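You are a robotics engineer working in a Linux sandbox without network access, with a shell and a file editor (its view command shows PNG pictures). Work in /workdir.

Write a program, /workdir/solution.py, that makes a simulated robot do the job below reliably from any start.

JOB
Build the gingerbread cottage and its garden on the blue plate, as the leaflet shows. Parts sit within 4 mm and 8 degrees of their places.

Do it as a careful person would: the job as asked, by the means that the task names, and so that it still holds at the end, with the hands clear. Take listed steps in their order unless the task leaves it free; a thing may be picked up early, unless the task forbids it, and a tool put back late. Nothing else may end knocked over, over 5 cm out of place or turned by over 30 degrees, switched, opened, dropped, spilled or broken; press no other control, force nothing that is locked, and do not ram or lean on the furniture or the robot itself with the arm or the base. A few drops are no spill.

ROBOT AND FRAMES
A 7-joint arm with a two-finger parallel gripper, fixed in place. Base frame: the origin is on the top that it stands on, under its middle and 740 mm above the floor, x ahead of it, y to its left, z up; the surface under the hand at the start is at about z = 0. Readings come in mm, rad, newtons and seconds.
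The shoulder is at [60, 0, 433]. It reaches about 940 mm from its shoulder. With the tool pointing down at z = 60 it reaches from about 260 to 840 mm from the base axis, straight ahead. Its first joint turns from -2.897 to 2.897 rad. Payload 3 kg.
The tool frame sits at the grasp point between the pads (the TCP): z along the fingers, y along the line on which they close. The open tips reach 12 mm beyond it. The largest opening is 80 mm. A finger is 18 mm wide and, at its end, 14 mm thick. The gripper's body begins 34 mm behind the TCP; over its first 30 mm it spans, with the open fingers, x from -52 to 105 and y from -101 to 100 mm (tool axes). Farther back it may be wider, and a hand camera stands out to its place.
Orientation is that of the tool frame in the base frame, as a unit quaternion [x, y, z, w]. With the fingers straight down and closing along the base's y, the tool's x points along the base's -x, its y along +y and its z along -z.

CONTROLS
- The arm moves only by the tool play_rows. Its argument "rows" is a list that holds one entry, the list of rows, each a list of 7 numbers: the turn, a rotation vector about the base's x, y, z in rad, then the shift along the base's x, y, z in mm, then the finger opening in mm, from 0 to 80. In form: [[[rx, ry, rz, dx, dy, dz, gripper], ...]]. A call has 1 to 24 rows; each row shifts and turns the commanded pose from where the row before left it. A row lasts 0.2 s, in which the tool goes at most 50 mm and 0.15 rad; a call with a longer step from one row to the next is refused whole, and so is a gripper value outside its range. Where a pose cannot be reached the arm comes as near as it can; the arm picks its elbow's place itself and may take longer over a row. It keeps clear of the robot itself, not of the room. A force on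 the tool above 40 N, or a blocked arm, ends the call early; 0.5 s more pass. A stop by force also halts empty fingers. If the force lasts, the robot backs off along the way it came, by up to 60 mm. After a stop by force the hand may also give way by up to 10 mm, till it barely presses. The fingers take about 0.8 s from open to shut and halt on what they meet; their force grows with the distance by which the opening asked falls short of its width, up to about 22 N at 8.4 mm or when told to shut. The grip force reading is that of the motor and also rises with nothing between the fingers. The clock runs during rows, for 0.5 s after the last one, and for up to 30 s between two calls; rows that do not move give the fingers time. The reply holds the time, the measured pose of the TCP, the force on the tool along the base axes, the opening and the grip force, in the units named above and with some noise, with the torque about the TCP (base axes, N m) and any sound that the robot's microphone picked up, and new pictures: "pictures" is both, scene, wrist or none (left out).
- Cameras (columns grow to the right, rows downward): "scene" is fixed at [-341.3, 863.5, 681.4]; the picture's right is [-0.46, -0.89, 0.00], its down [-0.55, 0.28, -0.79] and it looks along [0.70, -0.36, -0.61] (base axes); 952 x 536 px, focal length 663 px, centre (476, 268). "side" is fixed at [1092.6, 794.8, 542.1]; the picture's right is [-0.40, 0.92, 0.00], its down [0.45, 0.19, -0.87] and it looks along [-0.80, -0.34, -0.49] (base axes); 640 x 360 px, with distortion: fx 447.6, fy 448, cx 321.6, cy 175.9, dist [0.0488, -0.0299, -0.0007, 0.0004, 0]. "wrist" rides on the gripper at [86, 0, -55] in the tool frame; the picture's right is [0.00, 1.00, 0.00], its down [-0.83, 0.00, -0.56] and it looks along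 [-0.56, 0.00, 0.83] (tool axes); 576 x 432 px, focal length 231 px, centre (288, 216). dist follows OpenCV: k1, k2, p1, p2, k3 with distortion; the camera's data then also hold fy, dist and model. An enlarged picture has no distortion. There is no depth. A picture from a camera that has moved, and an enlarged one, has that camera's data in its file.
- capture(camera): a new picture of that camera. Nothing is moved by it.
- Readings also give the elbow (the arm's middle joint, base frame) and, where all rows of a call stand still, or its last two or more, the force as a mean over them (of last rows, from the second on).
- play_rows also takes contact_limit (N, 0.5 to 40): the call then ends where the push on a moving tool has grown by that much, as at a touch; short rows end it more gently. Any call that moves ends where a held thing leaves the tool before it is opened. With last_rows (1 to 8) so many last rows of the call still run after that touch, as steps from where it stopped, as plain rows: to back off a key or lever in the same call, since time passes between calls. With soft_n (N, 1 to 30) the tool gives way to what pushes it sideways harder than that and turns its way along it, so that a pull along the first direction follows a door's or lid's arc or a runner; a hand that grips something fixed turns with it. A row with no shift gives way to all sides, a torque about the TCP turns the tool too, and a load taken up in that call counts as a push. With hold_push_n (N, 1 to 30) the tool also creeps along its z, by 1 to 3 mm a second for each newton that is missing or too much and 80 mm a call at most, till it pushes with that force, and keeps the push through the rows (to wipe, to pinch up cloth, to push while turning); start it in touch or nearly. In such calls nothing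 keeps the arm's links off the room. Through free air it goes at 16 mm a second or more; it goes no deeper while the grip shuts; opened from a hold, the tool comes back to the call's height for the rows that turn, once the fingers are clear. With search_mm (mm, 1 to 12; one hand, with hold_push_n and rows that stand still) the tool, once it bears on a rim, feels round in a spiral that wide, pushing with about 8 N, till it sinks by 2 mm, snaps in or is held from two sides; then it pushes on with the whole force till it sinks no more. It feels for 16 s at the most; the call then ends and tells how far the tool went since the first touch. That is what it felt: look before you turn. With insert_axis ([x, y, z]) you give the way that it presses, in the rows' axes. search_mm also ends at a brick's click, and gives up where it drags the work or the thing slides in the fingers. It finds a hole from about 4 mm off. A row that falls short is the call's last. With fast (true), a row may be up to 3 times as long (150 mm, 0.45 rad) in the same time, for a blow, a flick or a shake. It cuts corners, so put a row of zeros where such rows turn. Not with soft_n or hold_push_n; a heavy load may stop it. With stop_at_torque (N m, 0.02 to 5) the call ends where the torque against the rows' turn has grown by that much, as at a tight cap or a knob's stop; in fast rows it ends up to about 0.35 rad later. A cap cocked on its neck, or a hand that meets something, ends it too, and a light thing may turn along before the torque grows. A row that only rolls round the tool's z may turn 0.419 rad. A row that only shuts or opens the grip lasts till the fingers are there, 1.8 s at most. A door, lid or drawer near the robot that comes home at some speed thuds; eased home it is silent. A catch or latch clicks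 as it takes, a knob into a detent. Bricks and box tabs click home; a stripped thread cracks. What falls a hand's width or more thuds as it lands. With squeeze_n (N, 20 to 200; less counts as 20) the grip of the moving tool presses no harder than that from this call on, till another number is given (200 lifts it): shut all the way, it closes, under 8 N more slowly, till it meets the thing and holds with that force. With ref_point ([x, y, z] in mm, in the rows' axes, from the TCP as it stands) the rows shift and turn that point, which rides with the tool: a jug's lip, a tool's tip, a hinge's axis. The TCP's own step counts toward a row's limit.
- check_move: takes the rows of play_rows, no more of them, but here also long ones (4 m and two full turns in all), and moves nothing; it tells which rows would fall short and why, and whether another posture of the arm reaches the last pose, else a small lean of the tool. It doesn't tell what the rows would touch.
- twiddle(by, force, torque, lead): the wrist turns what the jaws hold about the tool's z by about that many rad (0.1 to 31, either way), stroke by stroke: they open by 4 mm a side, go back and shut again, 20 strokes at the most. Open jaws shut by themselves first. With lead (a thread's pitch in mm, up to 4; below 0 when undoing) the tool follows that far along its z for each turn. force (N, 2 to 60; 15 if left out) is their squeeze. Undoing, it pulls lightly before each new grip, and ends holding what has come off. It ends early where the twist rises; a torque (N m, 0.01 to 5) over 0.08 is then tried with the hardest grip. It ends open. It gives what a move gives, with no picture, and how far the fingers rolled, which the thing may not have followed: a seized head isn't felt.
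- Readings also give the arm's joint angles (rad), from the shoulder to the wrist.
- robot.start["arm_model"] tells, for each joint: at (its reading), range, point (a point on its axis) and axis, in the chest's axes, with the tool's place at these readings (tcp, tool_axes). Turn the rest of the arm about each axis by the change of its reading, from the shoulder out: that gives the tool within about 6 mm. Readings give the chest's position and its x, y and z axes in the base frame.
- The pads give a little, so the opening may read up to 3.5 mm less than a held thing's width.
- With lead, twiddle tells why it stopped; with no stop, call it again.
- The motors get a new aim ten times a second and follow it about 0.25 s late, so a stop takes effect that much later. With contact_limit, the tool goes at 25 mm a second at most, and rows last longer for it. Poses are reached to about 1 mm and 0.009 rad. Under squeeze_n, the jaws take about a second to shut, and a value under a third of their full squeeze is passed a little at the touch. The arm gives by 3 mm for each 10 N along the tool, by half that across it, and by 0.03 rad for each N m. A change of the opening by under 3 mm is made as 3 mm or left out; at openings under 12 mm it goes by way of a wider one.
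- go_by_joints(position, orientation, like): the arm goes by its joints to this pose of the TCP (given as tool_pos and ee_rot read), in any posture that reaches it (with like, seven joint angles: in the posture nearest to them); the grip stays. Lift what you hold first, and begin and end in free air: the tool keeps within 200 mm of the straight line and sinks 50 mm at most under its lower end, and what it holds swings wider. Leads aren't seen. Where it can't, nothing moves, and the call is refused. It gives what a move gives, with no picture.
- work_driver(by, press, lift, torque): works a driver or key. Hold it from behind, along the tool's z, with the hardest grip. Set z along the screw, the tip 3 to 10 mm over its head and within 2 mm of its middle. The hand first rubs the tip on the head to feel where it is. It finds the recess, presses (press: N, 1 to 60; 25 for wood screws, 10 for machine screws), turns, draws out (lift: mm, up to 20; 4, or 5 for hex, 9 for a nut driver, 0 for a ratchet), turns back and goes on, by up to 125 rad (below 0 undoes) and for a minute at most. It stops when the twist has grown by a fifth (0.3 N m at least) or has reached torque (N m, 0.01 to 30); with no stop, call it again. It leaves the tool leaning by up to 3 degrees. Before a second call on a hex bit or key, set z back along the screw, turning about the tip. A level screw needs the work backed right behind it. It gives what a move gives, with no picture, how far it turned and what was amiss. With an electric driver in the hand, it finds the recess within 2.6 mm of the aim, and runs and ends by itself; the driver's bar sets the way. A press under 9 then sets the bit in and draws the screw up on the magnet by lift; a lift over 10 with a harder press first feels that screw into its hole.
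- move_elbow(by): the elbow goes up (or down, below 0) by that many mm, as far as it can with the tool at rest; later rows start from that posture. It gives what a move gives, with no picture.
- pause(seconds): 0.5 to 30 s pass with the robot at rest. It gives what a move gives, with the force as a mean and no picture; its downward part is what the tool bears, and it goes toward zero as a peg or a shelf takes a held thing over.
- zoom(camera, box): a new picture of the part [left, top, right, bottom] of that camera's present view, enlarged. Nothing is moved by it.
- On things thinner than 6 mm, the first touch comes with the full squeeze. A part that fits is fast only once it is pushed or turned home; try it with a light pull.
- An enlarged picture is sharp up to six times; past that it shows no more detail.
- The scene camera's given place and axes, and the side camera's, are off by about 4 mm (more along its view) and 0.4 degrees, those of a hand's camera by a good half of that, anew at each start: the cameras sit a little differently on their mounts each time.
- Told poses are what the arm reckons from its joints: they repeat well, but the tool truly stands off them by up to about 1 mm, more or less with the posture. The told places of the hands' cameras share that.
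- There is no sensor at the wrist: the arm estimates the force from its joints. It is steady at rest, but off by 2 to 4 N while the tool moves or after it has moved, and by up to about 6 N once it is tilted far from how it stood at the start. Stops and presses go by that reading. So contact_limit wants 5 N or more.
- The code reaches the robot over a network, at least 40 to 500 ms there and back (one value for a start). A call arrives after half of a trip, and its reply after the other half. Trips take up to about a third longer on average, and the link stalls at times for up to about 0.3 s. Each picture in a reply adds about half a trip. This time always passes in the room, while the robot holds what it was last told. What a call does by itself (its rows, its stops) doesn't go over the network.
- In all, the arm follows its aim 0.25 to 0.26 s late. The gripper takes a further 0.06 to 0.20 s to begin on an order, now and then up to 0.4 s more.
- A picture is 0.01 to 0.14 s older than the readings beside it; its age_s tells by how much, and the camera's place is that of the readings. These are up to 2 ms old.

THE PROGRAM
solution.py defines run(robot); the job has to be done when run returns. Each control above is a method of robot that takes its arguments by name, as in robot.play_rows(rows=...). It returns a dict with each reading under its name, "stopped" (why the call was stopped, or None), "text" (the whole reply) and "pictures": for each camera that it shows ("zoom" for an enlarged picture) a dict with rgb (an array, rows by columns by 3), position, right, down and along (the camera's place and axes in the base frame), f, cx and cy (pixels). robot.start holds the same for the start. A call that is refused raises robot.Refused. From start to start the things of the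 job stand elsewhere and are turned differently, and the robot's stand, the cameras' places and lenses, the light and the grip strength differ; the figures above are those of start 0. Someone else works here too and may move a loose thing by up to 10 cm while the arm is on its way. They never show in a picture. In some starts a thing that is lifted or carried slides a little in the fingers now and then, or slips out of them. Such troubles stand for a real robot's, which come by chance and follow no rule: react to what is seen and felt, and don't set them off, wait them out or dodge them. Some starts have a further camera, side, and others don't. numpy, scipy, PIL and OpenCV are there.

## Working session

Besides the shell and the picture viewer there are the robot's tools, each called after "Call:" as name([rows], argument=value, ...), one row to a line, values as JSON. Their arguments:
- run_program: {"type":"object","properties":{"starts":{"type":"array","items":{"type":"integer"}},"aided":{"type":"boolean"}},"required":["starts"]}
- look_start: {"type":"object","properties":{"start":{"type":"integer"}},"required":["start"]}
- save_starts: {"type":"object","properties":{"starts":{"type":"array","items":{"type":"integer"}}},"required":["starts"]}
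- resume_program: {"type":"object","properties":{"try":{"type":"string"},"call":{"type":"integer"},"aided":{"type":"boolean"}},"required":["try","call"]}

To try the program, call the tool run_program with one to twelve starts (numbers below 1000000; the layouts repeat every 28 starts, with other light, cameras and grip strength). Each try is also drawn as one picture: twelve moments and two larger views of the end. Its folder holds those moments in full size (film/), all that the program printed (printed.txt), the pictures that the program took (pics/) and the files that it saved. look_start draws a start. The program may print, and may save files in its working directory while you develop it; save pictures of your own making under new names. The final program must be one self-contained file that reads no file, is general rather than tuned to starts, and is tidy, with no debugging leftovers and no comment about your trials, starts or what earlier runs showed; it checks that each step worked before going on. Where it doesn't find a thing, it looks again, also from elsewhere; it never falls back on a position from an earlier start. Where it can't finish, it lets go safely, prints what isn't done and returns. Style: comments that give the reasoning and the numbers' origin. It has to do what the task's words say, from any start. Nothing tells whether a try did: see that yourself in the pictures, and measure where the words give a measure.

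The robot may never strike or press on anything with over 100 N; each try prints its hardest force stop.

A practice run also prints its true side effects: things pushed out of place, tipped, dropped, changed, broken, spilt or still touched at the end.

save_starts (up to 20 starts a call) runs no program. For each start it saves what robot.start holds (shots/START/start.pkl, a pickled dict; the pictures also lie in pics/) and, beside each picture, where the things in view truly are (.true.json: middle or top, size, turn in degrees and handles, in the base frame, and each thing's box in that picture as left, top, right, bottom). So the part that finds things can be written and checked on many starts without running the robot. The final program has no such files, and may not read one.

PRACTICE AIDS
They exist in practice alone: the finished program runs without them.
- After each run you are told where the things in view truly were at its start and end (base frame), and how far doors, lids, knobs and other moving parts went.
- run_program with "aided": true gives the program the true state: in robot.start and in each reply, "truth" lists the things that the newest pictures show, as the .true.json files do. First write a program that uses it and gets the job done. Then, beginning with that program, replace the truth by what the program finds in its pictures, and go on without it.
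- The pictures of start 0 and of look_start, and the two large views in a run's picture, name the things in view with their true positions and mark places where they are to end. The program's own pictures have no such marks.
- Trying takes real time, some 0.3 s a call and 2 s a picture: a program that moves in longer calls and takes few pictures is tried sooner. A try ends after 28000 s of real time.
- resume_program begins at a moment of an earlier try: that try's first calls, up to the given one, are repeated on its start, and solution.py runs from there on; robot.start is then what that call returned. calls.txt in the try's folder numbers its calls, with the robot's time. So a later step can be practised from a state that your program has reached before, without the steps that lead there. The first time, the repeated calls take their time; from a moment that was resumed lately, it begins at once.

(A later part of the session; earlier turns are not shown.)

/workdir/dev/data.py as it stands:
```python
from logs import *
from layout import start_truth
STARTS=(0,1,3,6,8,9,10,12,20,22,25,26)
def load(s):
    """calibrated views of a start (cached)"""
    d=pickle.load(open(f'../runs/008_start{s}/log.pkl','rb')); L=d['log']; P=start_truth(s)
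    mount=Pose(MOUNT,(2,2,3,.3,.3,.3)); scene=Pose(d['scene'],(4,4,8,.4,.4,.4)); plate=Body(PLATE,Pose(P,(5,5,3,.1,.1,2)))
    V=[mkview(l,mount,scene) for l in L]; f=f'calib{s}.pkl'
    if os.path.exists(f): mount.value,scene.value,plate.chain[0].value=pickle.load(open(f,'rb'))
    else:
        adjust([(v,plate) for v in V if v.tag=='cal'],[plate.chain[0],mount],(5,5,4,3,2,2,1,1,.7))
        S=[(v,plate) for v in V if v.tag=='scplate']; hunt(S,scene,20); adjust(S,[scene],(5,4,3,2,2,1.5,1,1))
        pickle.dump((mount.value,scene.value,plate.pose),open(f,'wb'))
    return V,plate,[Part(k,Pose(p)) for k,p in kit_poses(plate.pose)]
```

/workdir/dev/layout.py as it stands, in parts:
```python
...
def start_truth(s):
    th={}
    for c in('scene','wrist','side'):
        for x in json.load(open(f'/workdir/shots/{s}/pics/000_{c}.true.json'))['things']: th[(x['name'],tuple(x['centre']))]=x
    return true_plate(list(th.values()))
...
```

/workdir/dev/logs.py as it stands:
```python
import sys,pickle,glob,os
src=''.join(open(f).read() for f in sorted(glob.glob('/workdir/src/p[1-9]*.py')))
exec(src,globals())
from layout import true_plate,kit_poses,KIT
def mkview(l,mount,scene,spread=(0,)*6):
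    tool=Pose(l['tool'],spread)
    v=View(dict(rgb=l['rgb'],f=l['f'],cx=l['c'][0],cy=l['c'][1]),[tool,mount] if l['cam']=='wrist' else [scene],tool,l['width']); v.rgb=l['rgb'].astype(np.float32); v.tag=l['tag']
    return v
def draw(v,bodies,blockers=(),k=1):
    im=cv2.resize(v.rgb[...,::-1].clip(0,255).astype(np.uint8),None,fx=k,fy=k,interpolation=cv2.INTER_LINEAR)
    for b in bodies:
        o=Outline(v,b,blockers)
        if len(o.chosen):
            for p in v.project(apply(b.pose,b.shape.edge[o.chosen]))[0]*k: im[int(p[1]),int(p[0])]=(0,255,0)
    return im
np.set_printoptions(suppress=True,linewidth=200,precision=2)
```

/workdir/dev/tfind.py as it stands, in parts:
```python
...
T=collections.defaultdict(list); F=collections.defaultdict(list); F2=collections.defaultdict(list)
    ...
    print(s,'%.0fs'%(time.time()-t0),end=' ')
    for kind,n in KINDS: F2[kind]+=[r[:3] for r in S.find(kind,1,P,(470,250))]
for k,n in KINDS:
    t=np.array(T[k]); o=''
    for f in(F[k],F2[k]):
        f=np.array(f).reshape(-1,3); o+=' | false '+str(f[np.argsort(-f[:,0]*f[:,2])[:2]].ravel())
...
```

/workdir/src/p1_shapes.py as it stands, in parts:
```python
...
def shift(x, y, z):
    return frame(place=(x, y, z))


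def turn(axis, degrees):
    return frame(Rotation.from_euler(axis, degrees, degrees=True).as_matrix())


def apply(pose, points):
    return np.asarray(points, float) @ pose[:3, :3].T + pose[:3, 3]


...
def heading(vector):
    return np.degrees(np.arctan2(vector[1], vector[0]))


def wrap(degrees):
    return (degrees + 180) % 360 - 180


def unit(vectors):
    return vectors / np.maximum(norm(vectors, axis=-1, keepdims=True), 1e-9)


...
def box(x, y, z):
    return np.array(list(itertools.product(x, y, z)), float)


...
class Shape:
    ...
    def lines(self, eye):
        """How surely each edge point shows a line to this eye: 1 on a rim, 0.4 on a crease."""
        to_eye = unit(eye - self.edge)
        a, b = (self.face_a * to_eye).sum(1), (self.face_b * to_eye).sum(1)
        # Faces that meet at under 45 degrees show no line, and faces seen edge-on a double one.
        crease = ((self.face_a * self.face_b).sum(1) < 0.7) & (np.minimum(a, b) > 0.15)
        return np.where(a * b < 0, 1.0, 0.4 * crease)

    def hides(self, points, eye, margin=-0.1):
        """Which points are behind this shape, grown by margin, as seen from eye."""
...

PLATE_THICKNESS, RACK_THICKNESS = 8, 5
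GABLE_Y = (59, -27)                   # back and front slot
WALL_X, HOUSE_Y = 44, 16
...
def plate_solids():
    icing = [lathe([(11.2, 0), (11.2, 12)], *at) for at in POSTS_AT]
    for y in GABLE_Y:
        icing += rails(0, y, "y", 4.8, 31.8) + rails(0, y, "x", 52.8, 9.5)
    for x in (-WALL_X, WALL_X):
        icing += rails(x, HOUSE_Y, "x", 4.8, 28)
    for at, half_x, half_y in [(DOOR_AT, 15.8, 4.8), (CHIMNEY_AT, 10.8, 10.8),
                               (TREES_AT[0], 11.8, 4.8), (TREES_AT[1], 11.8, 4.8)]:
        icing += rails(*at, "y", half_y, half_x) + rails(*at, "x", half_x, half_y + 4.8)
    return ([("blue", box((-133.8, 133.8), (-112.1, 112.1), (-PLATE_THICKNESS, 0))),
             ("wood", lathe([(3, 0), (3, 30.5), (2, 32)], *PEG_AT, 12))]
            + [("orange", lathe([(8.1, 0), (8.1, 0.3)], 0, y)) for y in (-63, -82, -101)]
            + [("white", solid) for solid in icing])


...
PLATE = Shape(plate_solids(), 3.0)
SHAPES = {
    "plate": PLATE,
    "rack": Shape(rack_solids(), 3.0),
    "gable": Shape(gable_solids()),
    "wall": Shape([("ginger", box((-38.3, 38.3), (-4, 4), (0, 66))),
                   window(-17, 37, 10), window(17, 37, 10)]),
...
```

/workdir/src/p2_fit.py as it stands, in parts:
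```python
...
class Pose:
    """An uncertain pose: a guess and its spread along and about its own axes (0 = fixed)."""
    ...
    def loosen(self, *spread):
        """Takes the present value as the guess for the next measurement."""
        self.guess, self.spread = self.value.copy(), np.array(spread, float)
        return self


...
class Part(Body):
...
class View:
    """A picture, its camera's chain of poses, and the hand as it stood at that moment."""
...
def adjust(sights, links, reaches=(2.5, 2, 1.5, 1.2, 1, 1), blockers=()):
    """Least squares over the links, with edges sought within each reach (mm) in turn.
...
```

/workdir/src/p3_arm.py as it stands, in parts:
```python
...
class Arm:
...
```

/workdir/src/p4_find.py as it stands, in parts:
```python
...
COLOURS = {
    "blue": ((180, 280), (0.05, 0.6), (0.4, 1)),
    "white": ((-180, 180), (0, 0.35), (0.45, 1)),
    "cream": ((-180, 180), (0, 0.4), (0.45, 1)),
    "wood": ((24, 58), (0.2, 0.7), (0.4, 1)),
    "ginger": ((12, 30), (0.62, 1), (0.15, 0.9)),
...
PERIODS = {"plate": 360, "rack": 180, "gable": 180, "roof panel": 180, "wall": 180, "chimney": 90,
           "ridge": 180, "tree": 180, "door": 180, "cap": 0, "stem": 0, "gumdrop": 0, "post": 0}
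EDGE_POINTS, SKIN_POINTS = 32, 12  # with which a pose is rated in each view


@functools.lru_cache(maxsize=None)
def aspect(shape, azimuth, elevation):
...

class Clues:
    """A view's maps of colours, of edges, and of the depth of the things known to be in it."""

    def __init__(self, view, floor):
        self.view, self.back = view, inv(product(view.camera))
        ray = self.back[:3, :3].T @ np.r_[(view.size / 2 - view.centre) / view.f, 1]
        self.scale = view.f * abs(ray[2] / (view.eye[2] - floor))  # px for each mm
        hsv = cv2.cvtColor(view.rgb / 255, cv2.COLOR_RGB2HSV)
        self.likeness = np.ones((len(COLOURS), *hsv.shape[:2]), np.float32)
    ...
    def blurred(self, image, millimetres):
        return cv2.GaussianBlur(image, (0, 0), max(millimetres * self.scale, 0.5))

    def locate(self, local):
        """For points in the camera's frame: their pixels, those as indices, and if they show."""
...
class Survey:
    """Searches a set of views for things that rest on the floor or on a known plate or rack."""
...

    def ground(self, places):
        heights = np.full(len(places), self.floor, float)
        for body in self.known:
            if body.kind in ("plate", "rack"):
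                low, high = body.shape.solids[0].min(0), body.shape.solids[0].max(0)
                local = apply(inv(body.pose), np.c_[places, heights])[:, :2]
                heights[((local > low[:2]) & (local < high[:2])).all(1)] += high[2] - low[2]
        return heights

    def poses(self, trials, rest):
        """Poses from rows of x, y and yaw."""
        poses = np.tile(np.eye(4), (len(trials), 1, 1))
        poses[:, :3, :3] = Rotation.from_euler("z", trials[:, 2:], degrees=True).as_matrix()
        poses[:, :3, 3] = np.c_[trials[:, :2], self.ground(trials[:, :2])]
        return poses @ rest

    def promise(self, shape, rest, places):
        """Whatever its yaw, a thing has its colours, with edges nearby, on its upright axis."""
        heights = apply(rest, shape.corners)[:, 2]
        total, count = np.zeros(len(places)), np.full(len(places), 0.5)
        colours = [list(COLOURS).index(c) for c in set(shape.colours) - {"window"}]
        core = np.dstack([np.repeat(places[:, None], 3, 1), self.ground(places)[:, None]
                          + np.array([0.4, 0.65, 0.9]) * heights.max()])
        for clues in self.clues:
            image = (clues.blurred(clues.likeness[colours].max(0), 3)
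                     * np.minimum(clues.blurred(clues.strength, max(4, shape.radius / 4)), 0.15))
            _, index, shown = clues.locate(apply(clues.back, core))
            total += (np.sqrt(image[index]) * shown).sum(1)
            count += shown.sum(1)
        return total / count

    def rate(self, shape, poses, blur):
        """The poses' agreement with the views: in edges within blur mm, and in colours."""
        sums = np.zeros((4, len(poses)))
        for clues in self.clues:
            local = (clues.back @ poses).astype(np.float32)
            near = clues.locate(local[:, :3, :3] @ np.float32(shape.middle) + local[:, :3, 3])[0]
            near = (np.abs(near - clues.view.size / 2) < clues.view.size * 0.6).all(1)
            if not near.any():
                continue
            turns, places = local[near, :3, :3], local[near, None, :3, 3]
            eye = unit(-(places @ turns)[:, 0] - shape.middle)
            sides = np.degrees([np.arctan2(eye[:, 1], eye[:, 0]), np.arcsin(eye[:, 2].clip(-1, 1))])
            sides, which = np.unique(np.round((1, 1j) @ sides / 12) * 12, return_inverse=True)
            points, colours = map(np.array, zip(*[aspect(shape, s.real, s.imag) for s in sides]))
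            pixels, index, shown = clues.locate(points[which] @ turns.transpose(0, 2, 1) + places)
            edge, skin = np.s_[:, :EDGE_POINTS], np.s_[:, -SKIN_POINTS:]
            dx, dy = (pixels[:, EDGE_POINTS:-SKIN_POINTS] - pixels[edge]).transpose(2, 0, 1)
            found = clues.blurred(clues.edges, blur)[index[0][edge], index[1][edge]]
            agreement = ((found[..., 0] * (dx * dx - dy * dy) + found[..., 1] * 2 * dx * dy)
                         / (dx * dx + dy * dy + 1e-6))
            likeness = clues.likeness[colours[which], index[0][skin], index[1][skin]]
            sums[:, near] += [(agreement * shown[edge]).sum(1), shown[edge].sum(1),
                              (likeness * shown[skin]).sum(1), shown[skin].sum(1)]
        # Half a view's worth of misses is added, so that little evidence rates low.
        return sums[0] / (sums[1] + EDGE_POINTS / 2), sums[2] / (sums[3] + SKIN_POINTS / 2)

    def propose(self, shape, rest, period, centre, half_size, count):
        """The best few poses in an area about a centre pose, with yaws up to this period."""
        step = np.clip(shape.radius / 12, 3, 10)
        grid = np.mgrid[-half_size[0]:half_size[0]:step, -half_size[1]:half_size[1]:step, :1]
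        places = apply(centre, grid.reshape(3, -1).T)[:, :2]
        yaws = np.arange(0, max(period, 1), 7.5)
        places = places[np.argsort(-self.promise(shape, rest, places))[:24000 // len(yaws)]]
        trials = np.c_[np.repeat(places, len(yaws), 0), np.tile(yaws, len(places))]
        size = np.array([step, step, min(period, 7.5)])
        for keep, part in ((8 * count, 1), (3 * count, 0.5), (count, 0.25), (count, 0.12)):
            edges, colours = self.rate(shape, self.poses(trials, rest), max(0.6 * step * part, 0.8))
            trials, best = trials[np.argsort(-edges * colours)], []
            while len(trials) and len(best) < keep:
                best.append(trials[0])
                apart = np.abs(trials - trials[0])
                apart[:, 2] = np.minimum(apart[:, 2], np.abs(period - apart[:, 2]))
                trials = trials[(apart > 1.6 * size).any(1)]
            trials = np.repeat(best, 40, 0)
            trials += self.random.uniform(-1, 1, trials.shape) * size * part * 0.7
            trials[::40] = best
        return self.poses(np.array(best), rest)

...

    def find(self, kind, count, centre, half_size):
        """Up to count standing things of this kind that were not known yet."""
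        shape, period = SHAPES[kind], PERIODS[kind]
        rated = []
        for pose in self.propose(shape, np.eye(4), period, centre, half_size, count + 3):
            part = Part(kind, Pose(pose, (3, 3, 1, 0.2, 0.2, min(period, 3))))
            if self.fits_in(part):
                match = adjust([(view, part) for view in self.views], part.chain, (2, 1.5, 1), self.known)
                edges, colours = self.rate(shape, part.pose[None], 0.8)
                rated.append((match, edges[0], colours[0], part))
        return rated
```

```bash
cd /workdir; python3 - <<'E'
p='src/p4_find.py'; s=open(p).read()
a=s.index('@functools'); b=s.index('class Clues')
s=s[:a]+'''def spread_over(alike, count):
    """So many indices, with a larger share for the items that few others are like."""
    weights = np.cumsum(alike.sum(1) ** -0.7)
    return np.searchsorted(weights, (np.arange(count) + 0.5) / count * weights[-1])


@functools.lru_cache(maxsize=None)
def aspect(shape, azimuth, elevation):
    """Some edge points, their neighbours along the edges and skin points seen from this side.

    Short edges and small patches get more than their share: they fix a long thing's ends.
    """
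    eye = shape.middle + apply(turn("z", azimuth) @ turn("y", -elevation), (600, 0, 0))
    edges = np.flatnonzero(shape.lines(eye) == 1)
    skin = np.flatnonzero((shape.normal * unit(eye - shape.skin)).sum(1) > 0.2)
    edges, skin = (some[::len(some) // 300 + 1] for some in (edges, skin))
    edges = edges[~shape.hides(shape.edge[edges], eye)]
    skin = skin[~shape.hides(shape.skin[skin], eye)]
    across = unit(np.cross(shape.tangent[edges], eye - shape.middle))
    edges = edges[spread_over(np.abs(across @ across.T) > 0.9, EDGE_POINTS)]
    skin = skin[spread_over(shape.skin_colour[skin] == shape.skin_colour[skin, None], SKIN_POINTS)]
    points = [shape.edge[edges], shape.edge[edges] + shape.tangent[edges], shape.skin[skin]]
    return (np.vstack(points).astype(np.float32),
            [list(COLOURS).index(colour) for colour in shape.skin_colour[skin]])


'''+s[b:]
s=s.replace('''            trials += self.random.uniform(-1, 1, trials.shape) * size * part * 0.7
''','''            trials += self.random.standard_t(2, trials.shape) * size * part * 0.4
''')
s=s.replace("step = np.clip(shape.radius / 12, 3, 10)","step = np.clip(shape.radius / 15, 3, 10)").replace("[:24000 // len(yaws)]","[:48000 // len(yaws)]")
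s=s.replace('''        for keep, part in ((8 * count, 1), (3 * count, 0.5), (count, 0.25), (count, 0.12)):''','''        for keep, part in ((12 * count, 1), (4 * count, 0.6), (2 * count, 0.4), (count, 0.2), (count, 0)):''')
open(p,'w').write(s)
E
cd dev; export OMP_NUM_THREADS=1 OPENBLAS_NUM_THREADS=1; sed -i "s/for kind,n in KINDS: F2/for kind,n in KINDS[:0]: F2/; s/for f in(F\[k\],F2\[k\])/for f in(F[k],)/" tfind.py; (python3 tfind.py 0 1 3 6 8 9 > o1 &  python3 tfind.py 10 12 20 22 25 26 > o2; wait); cat o1; echo; cat o2
```

```text
0 19s missed 1 rack [([236.0, 22.0, -8.0], -180, 0.52), ([-236.0, 24.0, -8.0], 1, 0.53), ([234.0, 72.0, -8.0], 1, 0.44), ([-235.0, 3.0, -8.0], -180, 0.47), ([-235.0, 36.0, -8.0], 180, 0.45)]
1 16s missed 3 rack [([236.0, 19.0, -8.0], -180, 0.53), ([-236.0, 26.0, -8.0], -180, 0.47), ([-235.0, 7.0, -8.0], -180, 0.48), ([235.0, 5.0, -8.0], 0, 0.41), ([235.0, -27.0, -8.0], -180, 0.41)]
3 16s missed 6 roof panel [([235.0, 46.0, -3.0], 180, 0.82), ([253.0, 45.0, -3.0], 179, 0.52), ([242.0, 46.0, -3.0], 180, 0.57)]
6 18s 8 19s missed 9 rack [([-236.0, 25.0, -8.0], 180, 0.53), ([235.0, 20.0, -8.0], -180, 0.64), ([-235.0, 5.0, -8.0], 180, 0.48), ([-235.0, 71.0, -8.0], -180, 0.49), ([235.0, -21.0, -8.0], 179, 0.31)]
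9 20s 
rack       true min [0.52 0.32 0.52] min m*c 0.28 d 1.6 z -7.9  | false [0.53 0.28 0.73 0.53 0.29 0.62]
gable      true min [0.51 0.23 0.72] min m*c 0.37 d 1.2 z -4.7  | false [0.47 0.25 0.73 0.38 0.19 0.7 ]
roof panel true min [0.69 0.38 0.44] min m*c 0.34 d 1.9 z -3.4  | false []
wall       true min [0.58 0.28 0.61] min m*c 0.42 d 1.9 z -4.9  | false [0.6  0.31 0.71]
chimney    true min [0.63 0.32 0.71] min m*c 0.52 d 0.9 z -8.0  | false []
ridge      true min [0.82 0.37 0.67] min m*c 0.58 d 0.8 z -8.0  | false []
tree       true min [0.7  0.32 0.61] min m*c 0.46 d 1.2 z -3.5  | false []
door       true min [0.68 0.28 0.57] min m*c 0.38 d 0.6 z -3.6  | false [0.41 0.22 0.72 0.41 0.19 0.7 ]
cap        true min [0.89 0.44 0.7 ] min m*c 0.62 d 1.0 z -7.3  | false [0.48 0.23 0.78 0.37 0.23 0.83]
stem       true min [0.8  0.57 0.72] min m*c 0.64 d 1.1 z -7.9  | false []
gumdrop    true min [0.88 0.46 0.66] min m*c 0.63 d 0.8 z -7.8  | false [0.36 0.16 0.7  0.37 0.19 0.66]
post       true min [0.79 0.36 0.58] min m*c 0.48 d 1.1 z -8.1  | false [0.52 0.15 0.53 0.37 0.22 0.57]
missed 10 rack [([236.0, 20.0, -8.0], -180, 0.7), ([-234.0, 69.0, -8.0], 0, 0.43), ([-237.0, 24.0, -8.0], 178, 0.43), ([-234.0, 4.0, -8.0], 180, 0.45), ([235.0, 71.0, -8.0], 0, 0.47)]
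10 18s 12 15s 20 16s 22 19s missed 25 rack [([235.0, 26.0, -7.0], 0, 0.5), ([-236.0, 28.0, -9.0], 0, 0.42), ([235.0, 1.0, -7.0], 0, 0.35), ([234.0, 73.0, -7.0], 1, 0.43), ([-234.0, 69.0, -9.0], -2, 0.38)]
25 19s 26 19s 
rack       true min [0.44 0.29 0.47] min m*c 0.26 d 1.4 z -8.0  | false [0.5  0.35 0.64 0.42 0.23 0.71]
gable      true min [0.5  0.27 0.68] min m*c 0.34 d 1.4 z -4.2  | false []
roof panel true min [0.72 0.36 0.45] min m*c 0.37 d 2.2 z -3.7  | false []
wall       true min [0.66 0.35 0.61] min m*c 0.44 d 2.4 z -4.5  | false []
chimney    true min [0.66 0.34 0.79] min m*c 0.53 d 1.2 z -8.1  | false []
ridge      true min [0.81 0.37 0.66] min m*c 0.55 d 1.0 z -8.4  | false [0.29 0.18 0.43 0.26 0.2  0.45]
tree       true min [0.69 0.28 0.64] min m*c 0.46 d 1.1 z -4.0  | false []
door       true min [0.65 0.25 0.57] min m*c 0.37 d 1.4 z -4.4  | false [0.41 0.22 0.82 0.4  0.18 0.81]
cap        true min [0.82 0.44 0.69] min m*c 0.56 d 1.1 z -7.3  | false [0.43 0.21 0.77 0.39 0.22 0.85]
stem       true min [0.83 0.6  0.8 ] min m*c 0.69 d 1.0 z -7.9  | false []
gumdrop    true min [0.88 0.47 0.5 ] min m*c 0.48 d 1.2 z -7.9  | false []
post       true min [0.82 0.34 0.59] min m*c 0.49 d 1.3 z -8.2  | false [0.58 0.13 0.57 0.71 0.23 0.39]
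```

```bash
cd /workdir; python3 - <<'E'
p='src/p4_find.py'; s=open(p).read()
a=s.index('    def ground('); b=s.index('    def poses(')
s=s[:a]+'''    def ground(self, places):
        """The height of the mat, or of the plate where that lies on it."""
        heights = np.full(len(places), self.floor, float)
        for body in self.known:
            if body.shape is PLATE:
                local = apply(inv(body.pose), np.c_[places, heights])
                heights[(np.abs(local[:, :2]) < PLATE_HALF).all(1)] += PLATE_THICKNESS
        return heights

'''+s[b:]
a=s.index('    def find(')
s=s[:a]+'''    def find(self, kind, count, centre, half_size):
        """Up to count standing things of this kind that were not known yet."""
        shape, period = SHAPES[kind], PERIODS[kind]
        # A biscuit may stand in a rack or on the mat, so it is first sought half way between.
        lift = RACK_THICKNESS / 2 * (kind in BISCUITS)
        rated, found = [], []
        for pose in self.propose(shape, shift(0, 0, lift), period, centre, half_size, count + 3):
            link = Pose(pose, (3, 3, 0.5 + lift, 0.2, 0.2, min(period, 3)))
            part = Part(kind, link)
            sights = [(view, part) for view in self.views]
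            adjust(sights, [link], (2.5, 2, 1.5), self.known)
            link.value[2, 3] = pose[2, 3] + lift * np.sign(link.value[2, 3] - pose[2, 3])
            match = adjust(sights, [link.loosen(2, 2, 0.5, 0.2, 0.2, min(period, 2))], (1.5, 1), self.known)
            edges, colours = self.rate(shape, part.pose[None], 0.8)
            rated.append((match, edges[0], colours[0], part))
        return rated
'''
s=s.replace("EDGE_POINTS, SKIN_POINTS = ",'BISCUITS = ("gable", "roof panel", "wall", "tree", "door")\nEDGE_POINTS, SKIN_POINTS = ')
open(p,'w').write(s)
p='src/p1_shapes.py'; s=open(p).read()
s=s.replace("PLATE_THICKNESS, RACK_THICKNESS = 8, 5\n","PLATE_HALF, PLATE_THICKNESS, RACK_THICKNESS = (133.8, 112.1), 8, 5\n")
s=s.replace('box((-133.8, 133.8), (-112.1, 112.1), (-PLATE_THICKNESS, 0))','box(*np.outer(PLATE_HALF, (-1, 1)), (-PLATE_THICKNESS, 0))')
open(p,'w').write(s)
E
cd dev; export OMP_NUM_THREADS=1 OPENBLAS_NUM_THREADS=1; sed -i "s/KINDS=\[('rack',2),\(.*\)\]$/KINDS=[\1,('rack',2)]/" tfind.py
cat > tplate.py <<'E'
from data import *
import time
class R: pass
for s in map(int,sys.argv[1:]):
    r=R(); r.start=pickle.load(open(f'../shots/{s}/start.pkl','rb')); arm=Arm(r); P=start_truth(s); t=time.time(); tool=Pose(arm.pose); o=''
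    V=[View(r.start['pictures']['scene'],[arm.scene],tool,80),View(r.start['pictures']['wrist'],[tool,arm.mount],tool,80)]
    for vs in(V,V[:1]):
        S=Survey(vs,8,[]); c=S.propose(PLATE,shift(0,0,8),360,np.eye(4),(900,900),3); e,col=S.rate(PLATE,c,1.5)
        o+=' || '+' '.join('(%.0f %.0f°) %.2f/%.2f'%(norm((T-P)[:2,3]),wrap(heading(T[:,0])-heading(P[:,0])),a,b) for T,a,b in zip(c[:2],e,col))
    print(s,'%.0fs'%(time.time()-t),o)
E
(python3 tplate.py $(seq 0 13) > o1 &  python3 tplate.py $(seq 14 27) > o2; wait); cat o1 o2;  (python3 tfind.py 0 1 3 6 8 9 > o1 &  python3 tfind.py 10 12 20 22 25 26 > o2; wait); cat o1; echo; cat o2
```

```text
0 2s  || (1 -1°) 0.32/0.70 (6 179°) 0.21/0.60 || (10 -0°) 0.28/0.56 (7 180°) 0.18/0.54
1 1s  || (4 0°) 0.33/0.58 (5 -179°) 0.23/0.62 || (7 0°) 0.41/0.50 (78 -6°) 0.17/0.56
2 2s  || (728 -100°) 0.09/0.44 (385 97°) 0.15/0.29 || (10 0°) 0.33/0.61 (32 77°) 0.19/0.51
3 1s  || (4 0°) 0.40/0.72 (4 178°) 0.18/0.56 || (6 -0°) 0.32/0.61 (6 12°) 0.19/0.39
4 1s  || (5 1°) 0.40/0.64 (30 0°) 0.22/0.53 || (10 0°) 0.37/0.62 (30 1°) 0.19/0.48
5 1s  || (178 19°) 0.13/0.46 (112 23°) 0.12/0.41 || (1077 3°) 0.17/0.37 (176 19°) 0.14/0.46
6 1s  || (4 2°) 0.33/0.65 (2 178°) 0.21/0.55 || (5 1°) 0.32/0.56 (4 -179°) 0.24/0.50
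7 1s  || (104 101°) 0.15/0.44 (417 127°) 0.12/0.53 || (6 -0°) 0.41/0.55 (5 180°) 0.20/0.49
8 1s  || (4 -0°) 0.34/0.61 (34 88°) 0.17/0.49 || (1 -0°) 0.27/0.43 (16 77°) 0.17/0.44
9 1s  || (2 -1°) 0.33/0.67 (26 89°) 0.18/0.60 || (5 -1°) 0.33/0.59 (17 12°) 0.17/0.58
10 1s  || (4 -1°) 0.25/0.67 (7 178°) 0.16/0.58 || (9 -1°) 0.36/0.45 (63 177°) 0.17/0.56
11 1s  || (6 1°) 0.29/0.72 (4 178°) 0.19/0.63 || (8 0°) 0.32/0.56 (9 179°) 0.21/0.59
12 1s  || (10 -1°) 0.27/0.67 (5 176°) 0.14/0.53 || (12 2°) 0.33/0.55 (10 180°) 0.17/0.39
13 1s  || (101 83°) 0.14/0.50 (100 6°) 0.14/0.48 || (90 1°) 0.14/0.53 (86 -112°) 0.15/0.44
14 2s  || (3 0°) 0.37/0.63 (26 180°) 0.17/0.57 || (5 -1°) 0.46/0.56 (6 -179°) 0.21/0.45
15 2s  || (456 -83°) 0.12/0.50 (467 37°) 0.12/0.47 || (11 -0°) 0.32/0.61 (31 -1°) 0.19/0.50
16 1s  || (8 2°) 0.27/0.69 (23 6°) 0.18/0.63 || (93 -175°) 0.12/0.56 (94 -152°) 0.13/0.45
17 1s  || (2 2°) 0.38/0.64 (3 179°) 0.20/0.60 || (71 -177°) 0.13/0.50 (69 24°) 0.16/0.39
18 1s  || (96 81°) 0.12/0.44 (99 155°) 0.12/0.44 || (3 -0°) 0.29/0.55 (6 -180°) 0.21/0.55
19 1s  || (7 -0°) 0.25/0.63 (11 -179°) 0.22/0.53 || (11 -1°) 0.35/0.55 (11 178°) 0.23/0.51
20 1s  || (1 0°) 0.36/0.70 (3 179°) 0.21/0.50 || (86 178°) 0.14/0.43 (106 179°) 0.15/0.39
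21 1s  || (17 1°) 0.35/0.62 (1 -0°) 0.29/0.65 || (18 0°) 0.45/0.50 (20 179°) 0.21/0.44
22 1s  || (6 -0°) 0.37/0.70 (6 179°) 0.20/0.56 || (6 -0°) 0.39/0.61 (12 -176°) 0.18/0.49
23 1s  || (5 1°) 0.34/0.71 (1 179°) 0.14/0.59 || (2 0°) 0.36/0.61 (6 -178°) 0.16/0.49
24 1s  || (2 0°) 0.37/0.63 (32 -180°) 0.21/0.50 || (65 -91°) 0.17/0.55 (33 -109°) 0.15/0.56
25 1s  || (3 0°) 0.34/0.58 (27 -93°) 0.17/0.49 || (8 1°) 0.41/0.52 (8 -175°) 0.18/0.46
26 1s  || (3 1°) 0.33/0.67 (4 -179°) 0.18/0.60 || (10 1°) 0.31/0.57 (62 176°) 0.18/0.53
27 1s  || (2 1°) 0.39/0.66 (4 -180°) 0.27/0.54 || (5 -1°) 0.40/0.56 (4 180°) 0.29/0.43
0 22s 1 19s 3 19s missed 6 roof panel [([235.0, 46.0, -3.0], 180, 0.8), ([-226.0, 48.0, -3.0], -177, 0.45), ([250.0, 46.0, -3.0], 180, 0.58), ([-244.0, 48.0, -8.0], 177, 0.42), ([-234.0, 48.0, -8.0], -8, 0.37)]
6 19s 8 19s 9 19s 
gable      true min [0.71 0.38 0.74] min m*c 0.54 d 0.8 z -2.9  | false [0.41 0.18 0.64]
roof panel true min [0.63 0.39 0.45] min m*c 0.30 d 1.4 z -3.3  | false []
wall       true min [0.74 0.37 0.6 ] min m*c 0.48 d 1.0 z -3.1  | false []
chimney    true min [0.61 0.31 0.71] min m*c 0.49 d 1.3 z -8.0  | false []
ridge      true min [0.82 0.37 0.68] min m*c 0.58 d 0.8 z -8.0  | false [0.3  0.18 0.42]
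tree       true min [0.64 0.32 0.61] min m*c 0.44 d 1.2 z -3.3  | false []
door       true min [0.71 0.3  0.58] min m*c 0.42 d 0.7 z -3.5  | false [0.51 0.15 0.83 0.44 0.19 0.81]
cap        true min [0.86 0.44 0.7 ] min m*c 0.61 d 1.2 z -7.6  | false [0.47 0.23 0.78 0.39 0.24 0.83]
stem       true min [0.79 0.57 0.73] min m*c 0.64 d 1.1 z -7.9  | false []
gumdrop    true min [0.89 0.46 0.66] min m*c 0.63 d 0.7 z -7.8  | false [0.38 0.17 0.7  0.38 0.18 0.66]
post       true min [0.79 0.36 0.57] min m*c 0.49 d 1.2 z -8.1  | false [0.57 0.17 0.45 0.36 0.22 0.57]
rack       true min [0.55 0.31 0.53] min m*c 0.35 d 2.6 z -8.0  | false [0.5  0.34 0.69 0.5  0.32 0.64]
10 22s 12 19s 20 19s 22 19s missed 25 rack [([-237.0, 20.0, -9.0], 1, 0.65), ([235.0, 25.0, -7.0], 0, 0.62), ([-235.0, 44.0, -9.0], 0, 0.38), ([235.0, 1.0, -7.0], 0, 0.34), ([-235.0, 4.0, -9.0], 0, 0.46)]
25 19s 26 19s 
gable      true min [0.72 0.37 0.68] min m*c 0.50 d 1.2 z -3.0  | false []
roof panel true min [0.56 0.36 0.44] min m*c 0.34 d 2.1 z -4.3  | false []
wall       true min [0.65 0.33 0.61] min m*c 0.41 d 1.6 z -3.6  | false []
chimney    true min [0.66 0.31 0.78] min m*c 0.54 d 1.3 z -8.0  | false []
ridge      true min [0.8  0.37 0.66] min m*c 0.57 d 1.0 z -8.3  | false [0.28 0.16 0.43]
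tree       true min [0.66 0.3  0.65] min m*c 0.44 d 2.4 z -3.4  | false []
door       true min [0.57 0.23 0.57] min m*c 0.38 d 2.3 z -5.0  | false [0.42 0.17 0.81 0.41 0.21 0.81]
cap        true min [0.82 0.43 0.68] min m*c 0.56 d 1.1 z -7.6  | false [0.42 0.22 0.87 0.42 0.23 0.84]
stem       true min [0.81 0.59 0.79] min m*c 0.69 d 1.1 z -7.9  | false []
gumdrop    true min [0.88 0.47 0.5 ] min m*c 0.48 d 1.2 z -7.9  | false [0.35 0.13 0.44]
post       true min [0.81 0.34 0.55] min m*c 0.47 d 1.3 z -8.1  | false [0.55 0.14 0.57 0.69 0.22 0.39]
rack       true min [0.51 0.37 0.5 ] min m*c 0.34 d 2.4 z -8.1  | false [0.49 0.35 0.59 0.34 0.29 0.57]
```

```bash
cd /workdir; python3 - <<'E'
p='src/p4_find.py'; s=open(p).read()
a=s.index('    def promise('); b=s.index('    def rate(')
s=s[:a]+'''    def promise(self, shape, rest, places):
        """Whatever its yaw, a thing has its colours, with edges nearby, about its upright axis."""
        *breadths, height = np.ptp(apply(rest, shape.corners), axis=0)
        shares = np.float32([np.mean(shape.skin_colour == colour) for colour in COLOURS])
        core = np.dstack([np.repeat(places[:, None], 3, 1),
                          self.ground(places)[:, None] + np.array([0.4, 0.65, 0.9]) * height])
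        total, count = np.zeros(len(places)), np.full(len(places), 0.5)
        for clues in self.clues:
            image = (clues.blurred(np.tensordot(shares, clues.likeness, 1), 2 + min(breadths) / 6)
                     * np.minimum(clues.blurred(clues.strength, 2 + shape.radius / 5), 0.15))
            _, index, shown = clues.locate(apply(clues.back, core))
            total += (np.sqrt(image[index]) * shown).sum(1)
            count += shown.sum(1)
        return total / count

'''+s[b:]
open(p,'w').write(s)
E
cd dev; export OMP_NUM_THREADS=1 OPENBLAS_NUM_THREADS=1; sed -i "s/    print(s,'%.0fs'%(time.time()-t),o)/    print(s,o) if '(%.0f'%0 and any(norm((T-P)[:2,3])>15 for T in first) else None/; s/e,col=S.rate(PLATE,c,1.5)/e,col=S.rate(PLATE,c,1.5); first.append(c[0])/; s/; o=''/; o=''; first=[]/" tplate.py
(python3 tplate.py $(seq 0 13) > o1 &  python3 tplate.py $(seq 14 27) > o2; wait); cat o1 o2;  (python3 tfind.py 0 1 3 6 8 9 > o1 &  python3 tfind.py 10 12 20 22 25 26 > o2; wait); grep -h missed o1 o2
```

```text
21  || (17 1°) 0.35/0.62 (1 -0°) 0.29/0.65 || (17 0°) 0.46/0.54 (97 172°) 0.18/0.54
26  || (3 1°) 0.33/0.67 (4 -179°) 0.18/0.60 || (1061 129°) 0.19/0.47 (1036 131°) 0.16/0.47
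0 22s 1 19s 3 20s missed 6 roof panel [([235.0, 46.0, -3.0], 180, 0.8), ([-226.0, 48.0, -3.0], -177, 0.45), ([250.0, 46.0, -3.0], 180, 0.58), ([-244.0, 48.0, -8.0], 177, 0.42), ([-234.0, 48.0, -8.0], -8, 0.37)]
10 21s 12 19s 20 20s 22 20s missed 25 rack [([-237.0, 20.0, -9.0], 1, 0.65), ([235.0, 25.0, -7.0], 0, 0.62), ([235.0, 71.0, -7.0], 0, 0.53), ([-235.0, 44.0, -9.0], 0, 0.37), ([-235.0, 4.0, -9.0], 0, 0.46)]
```

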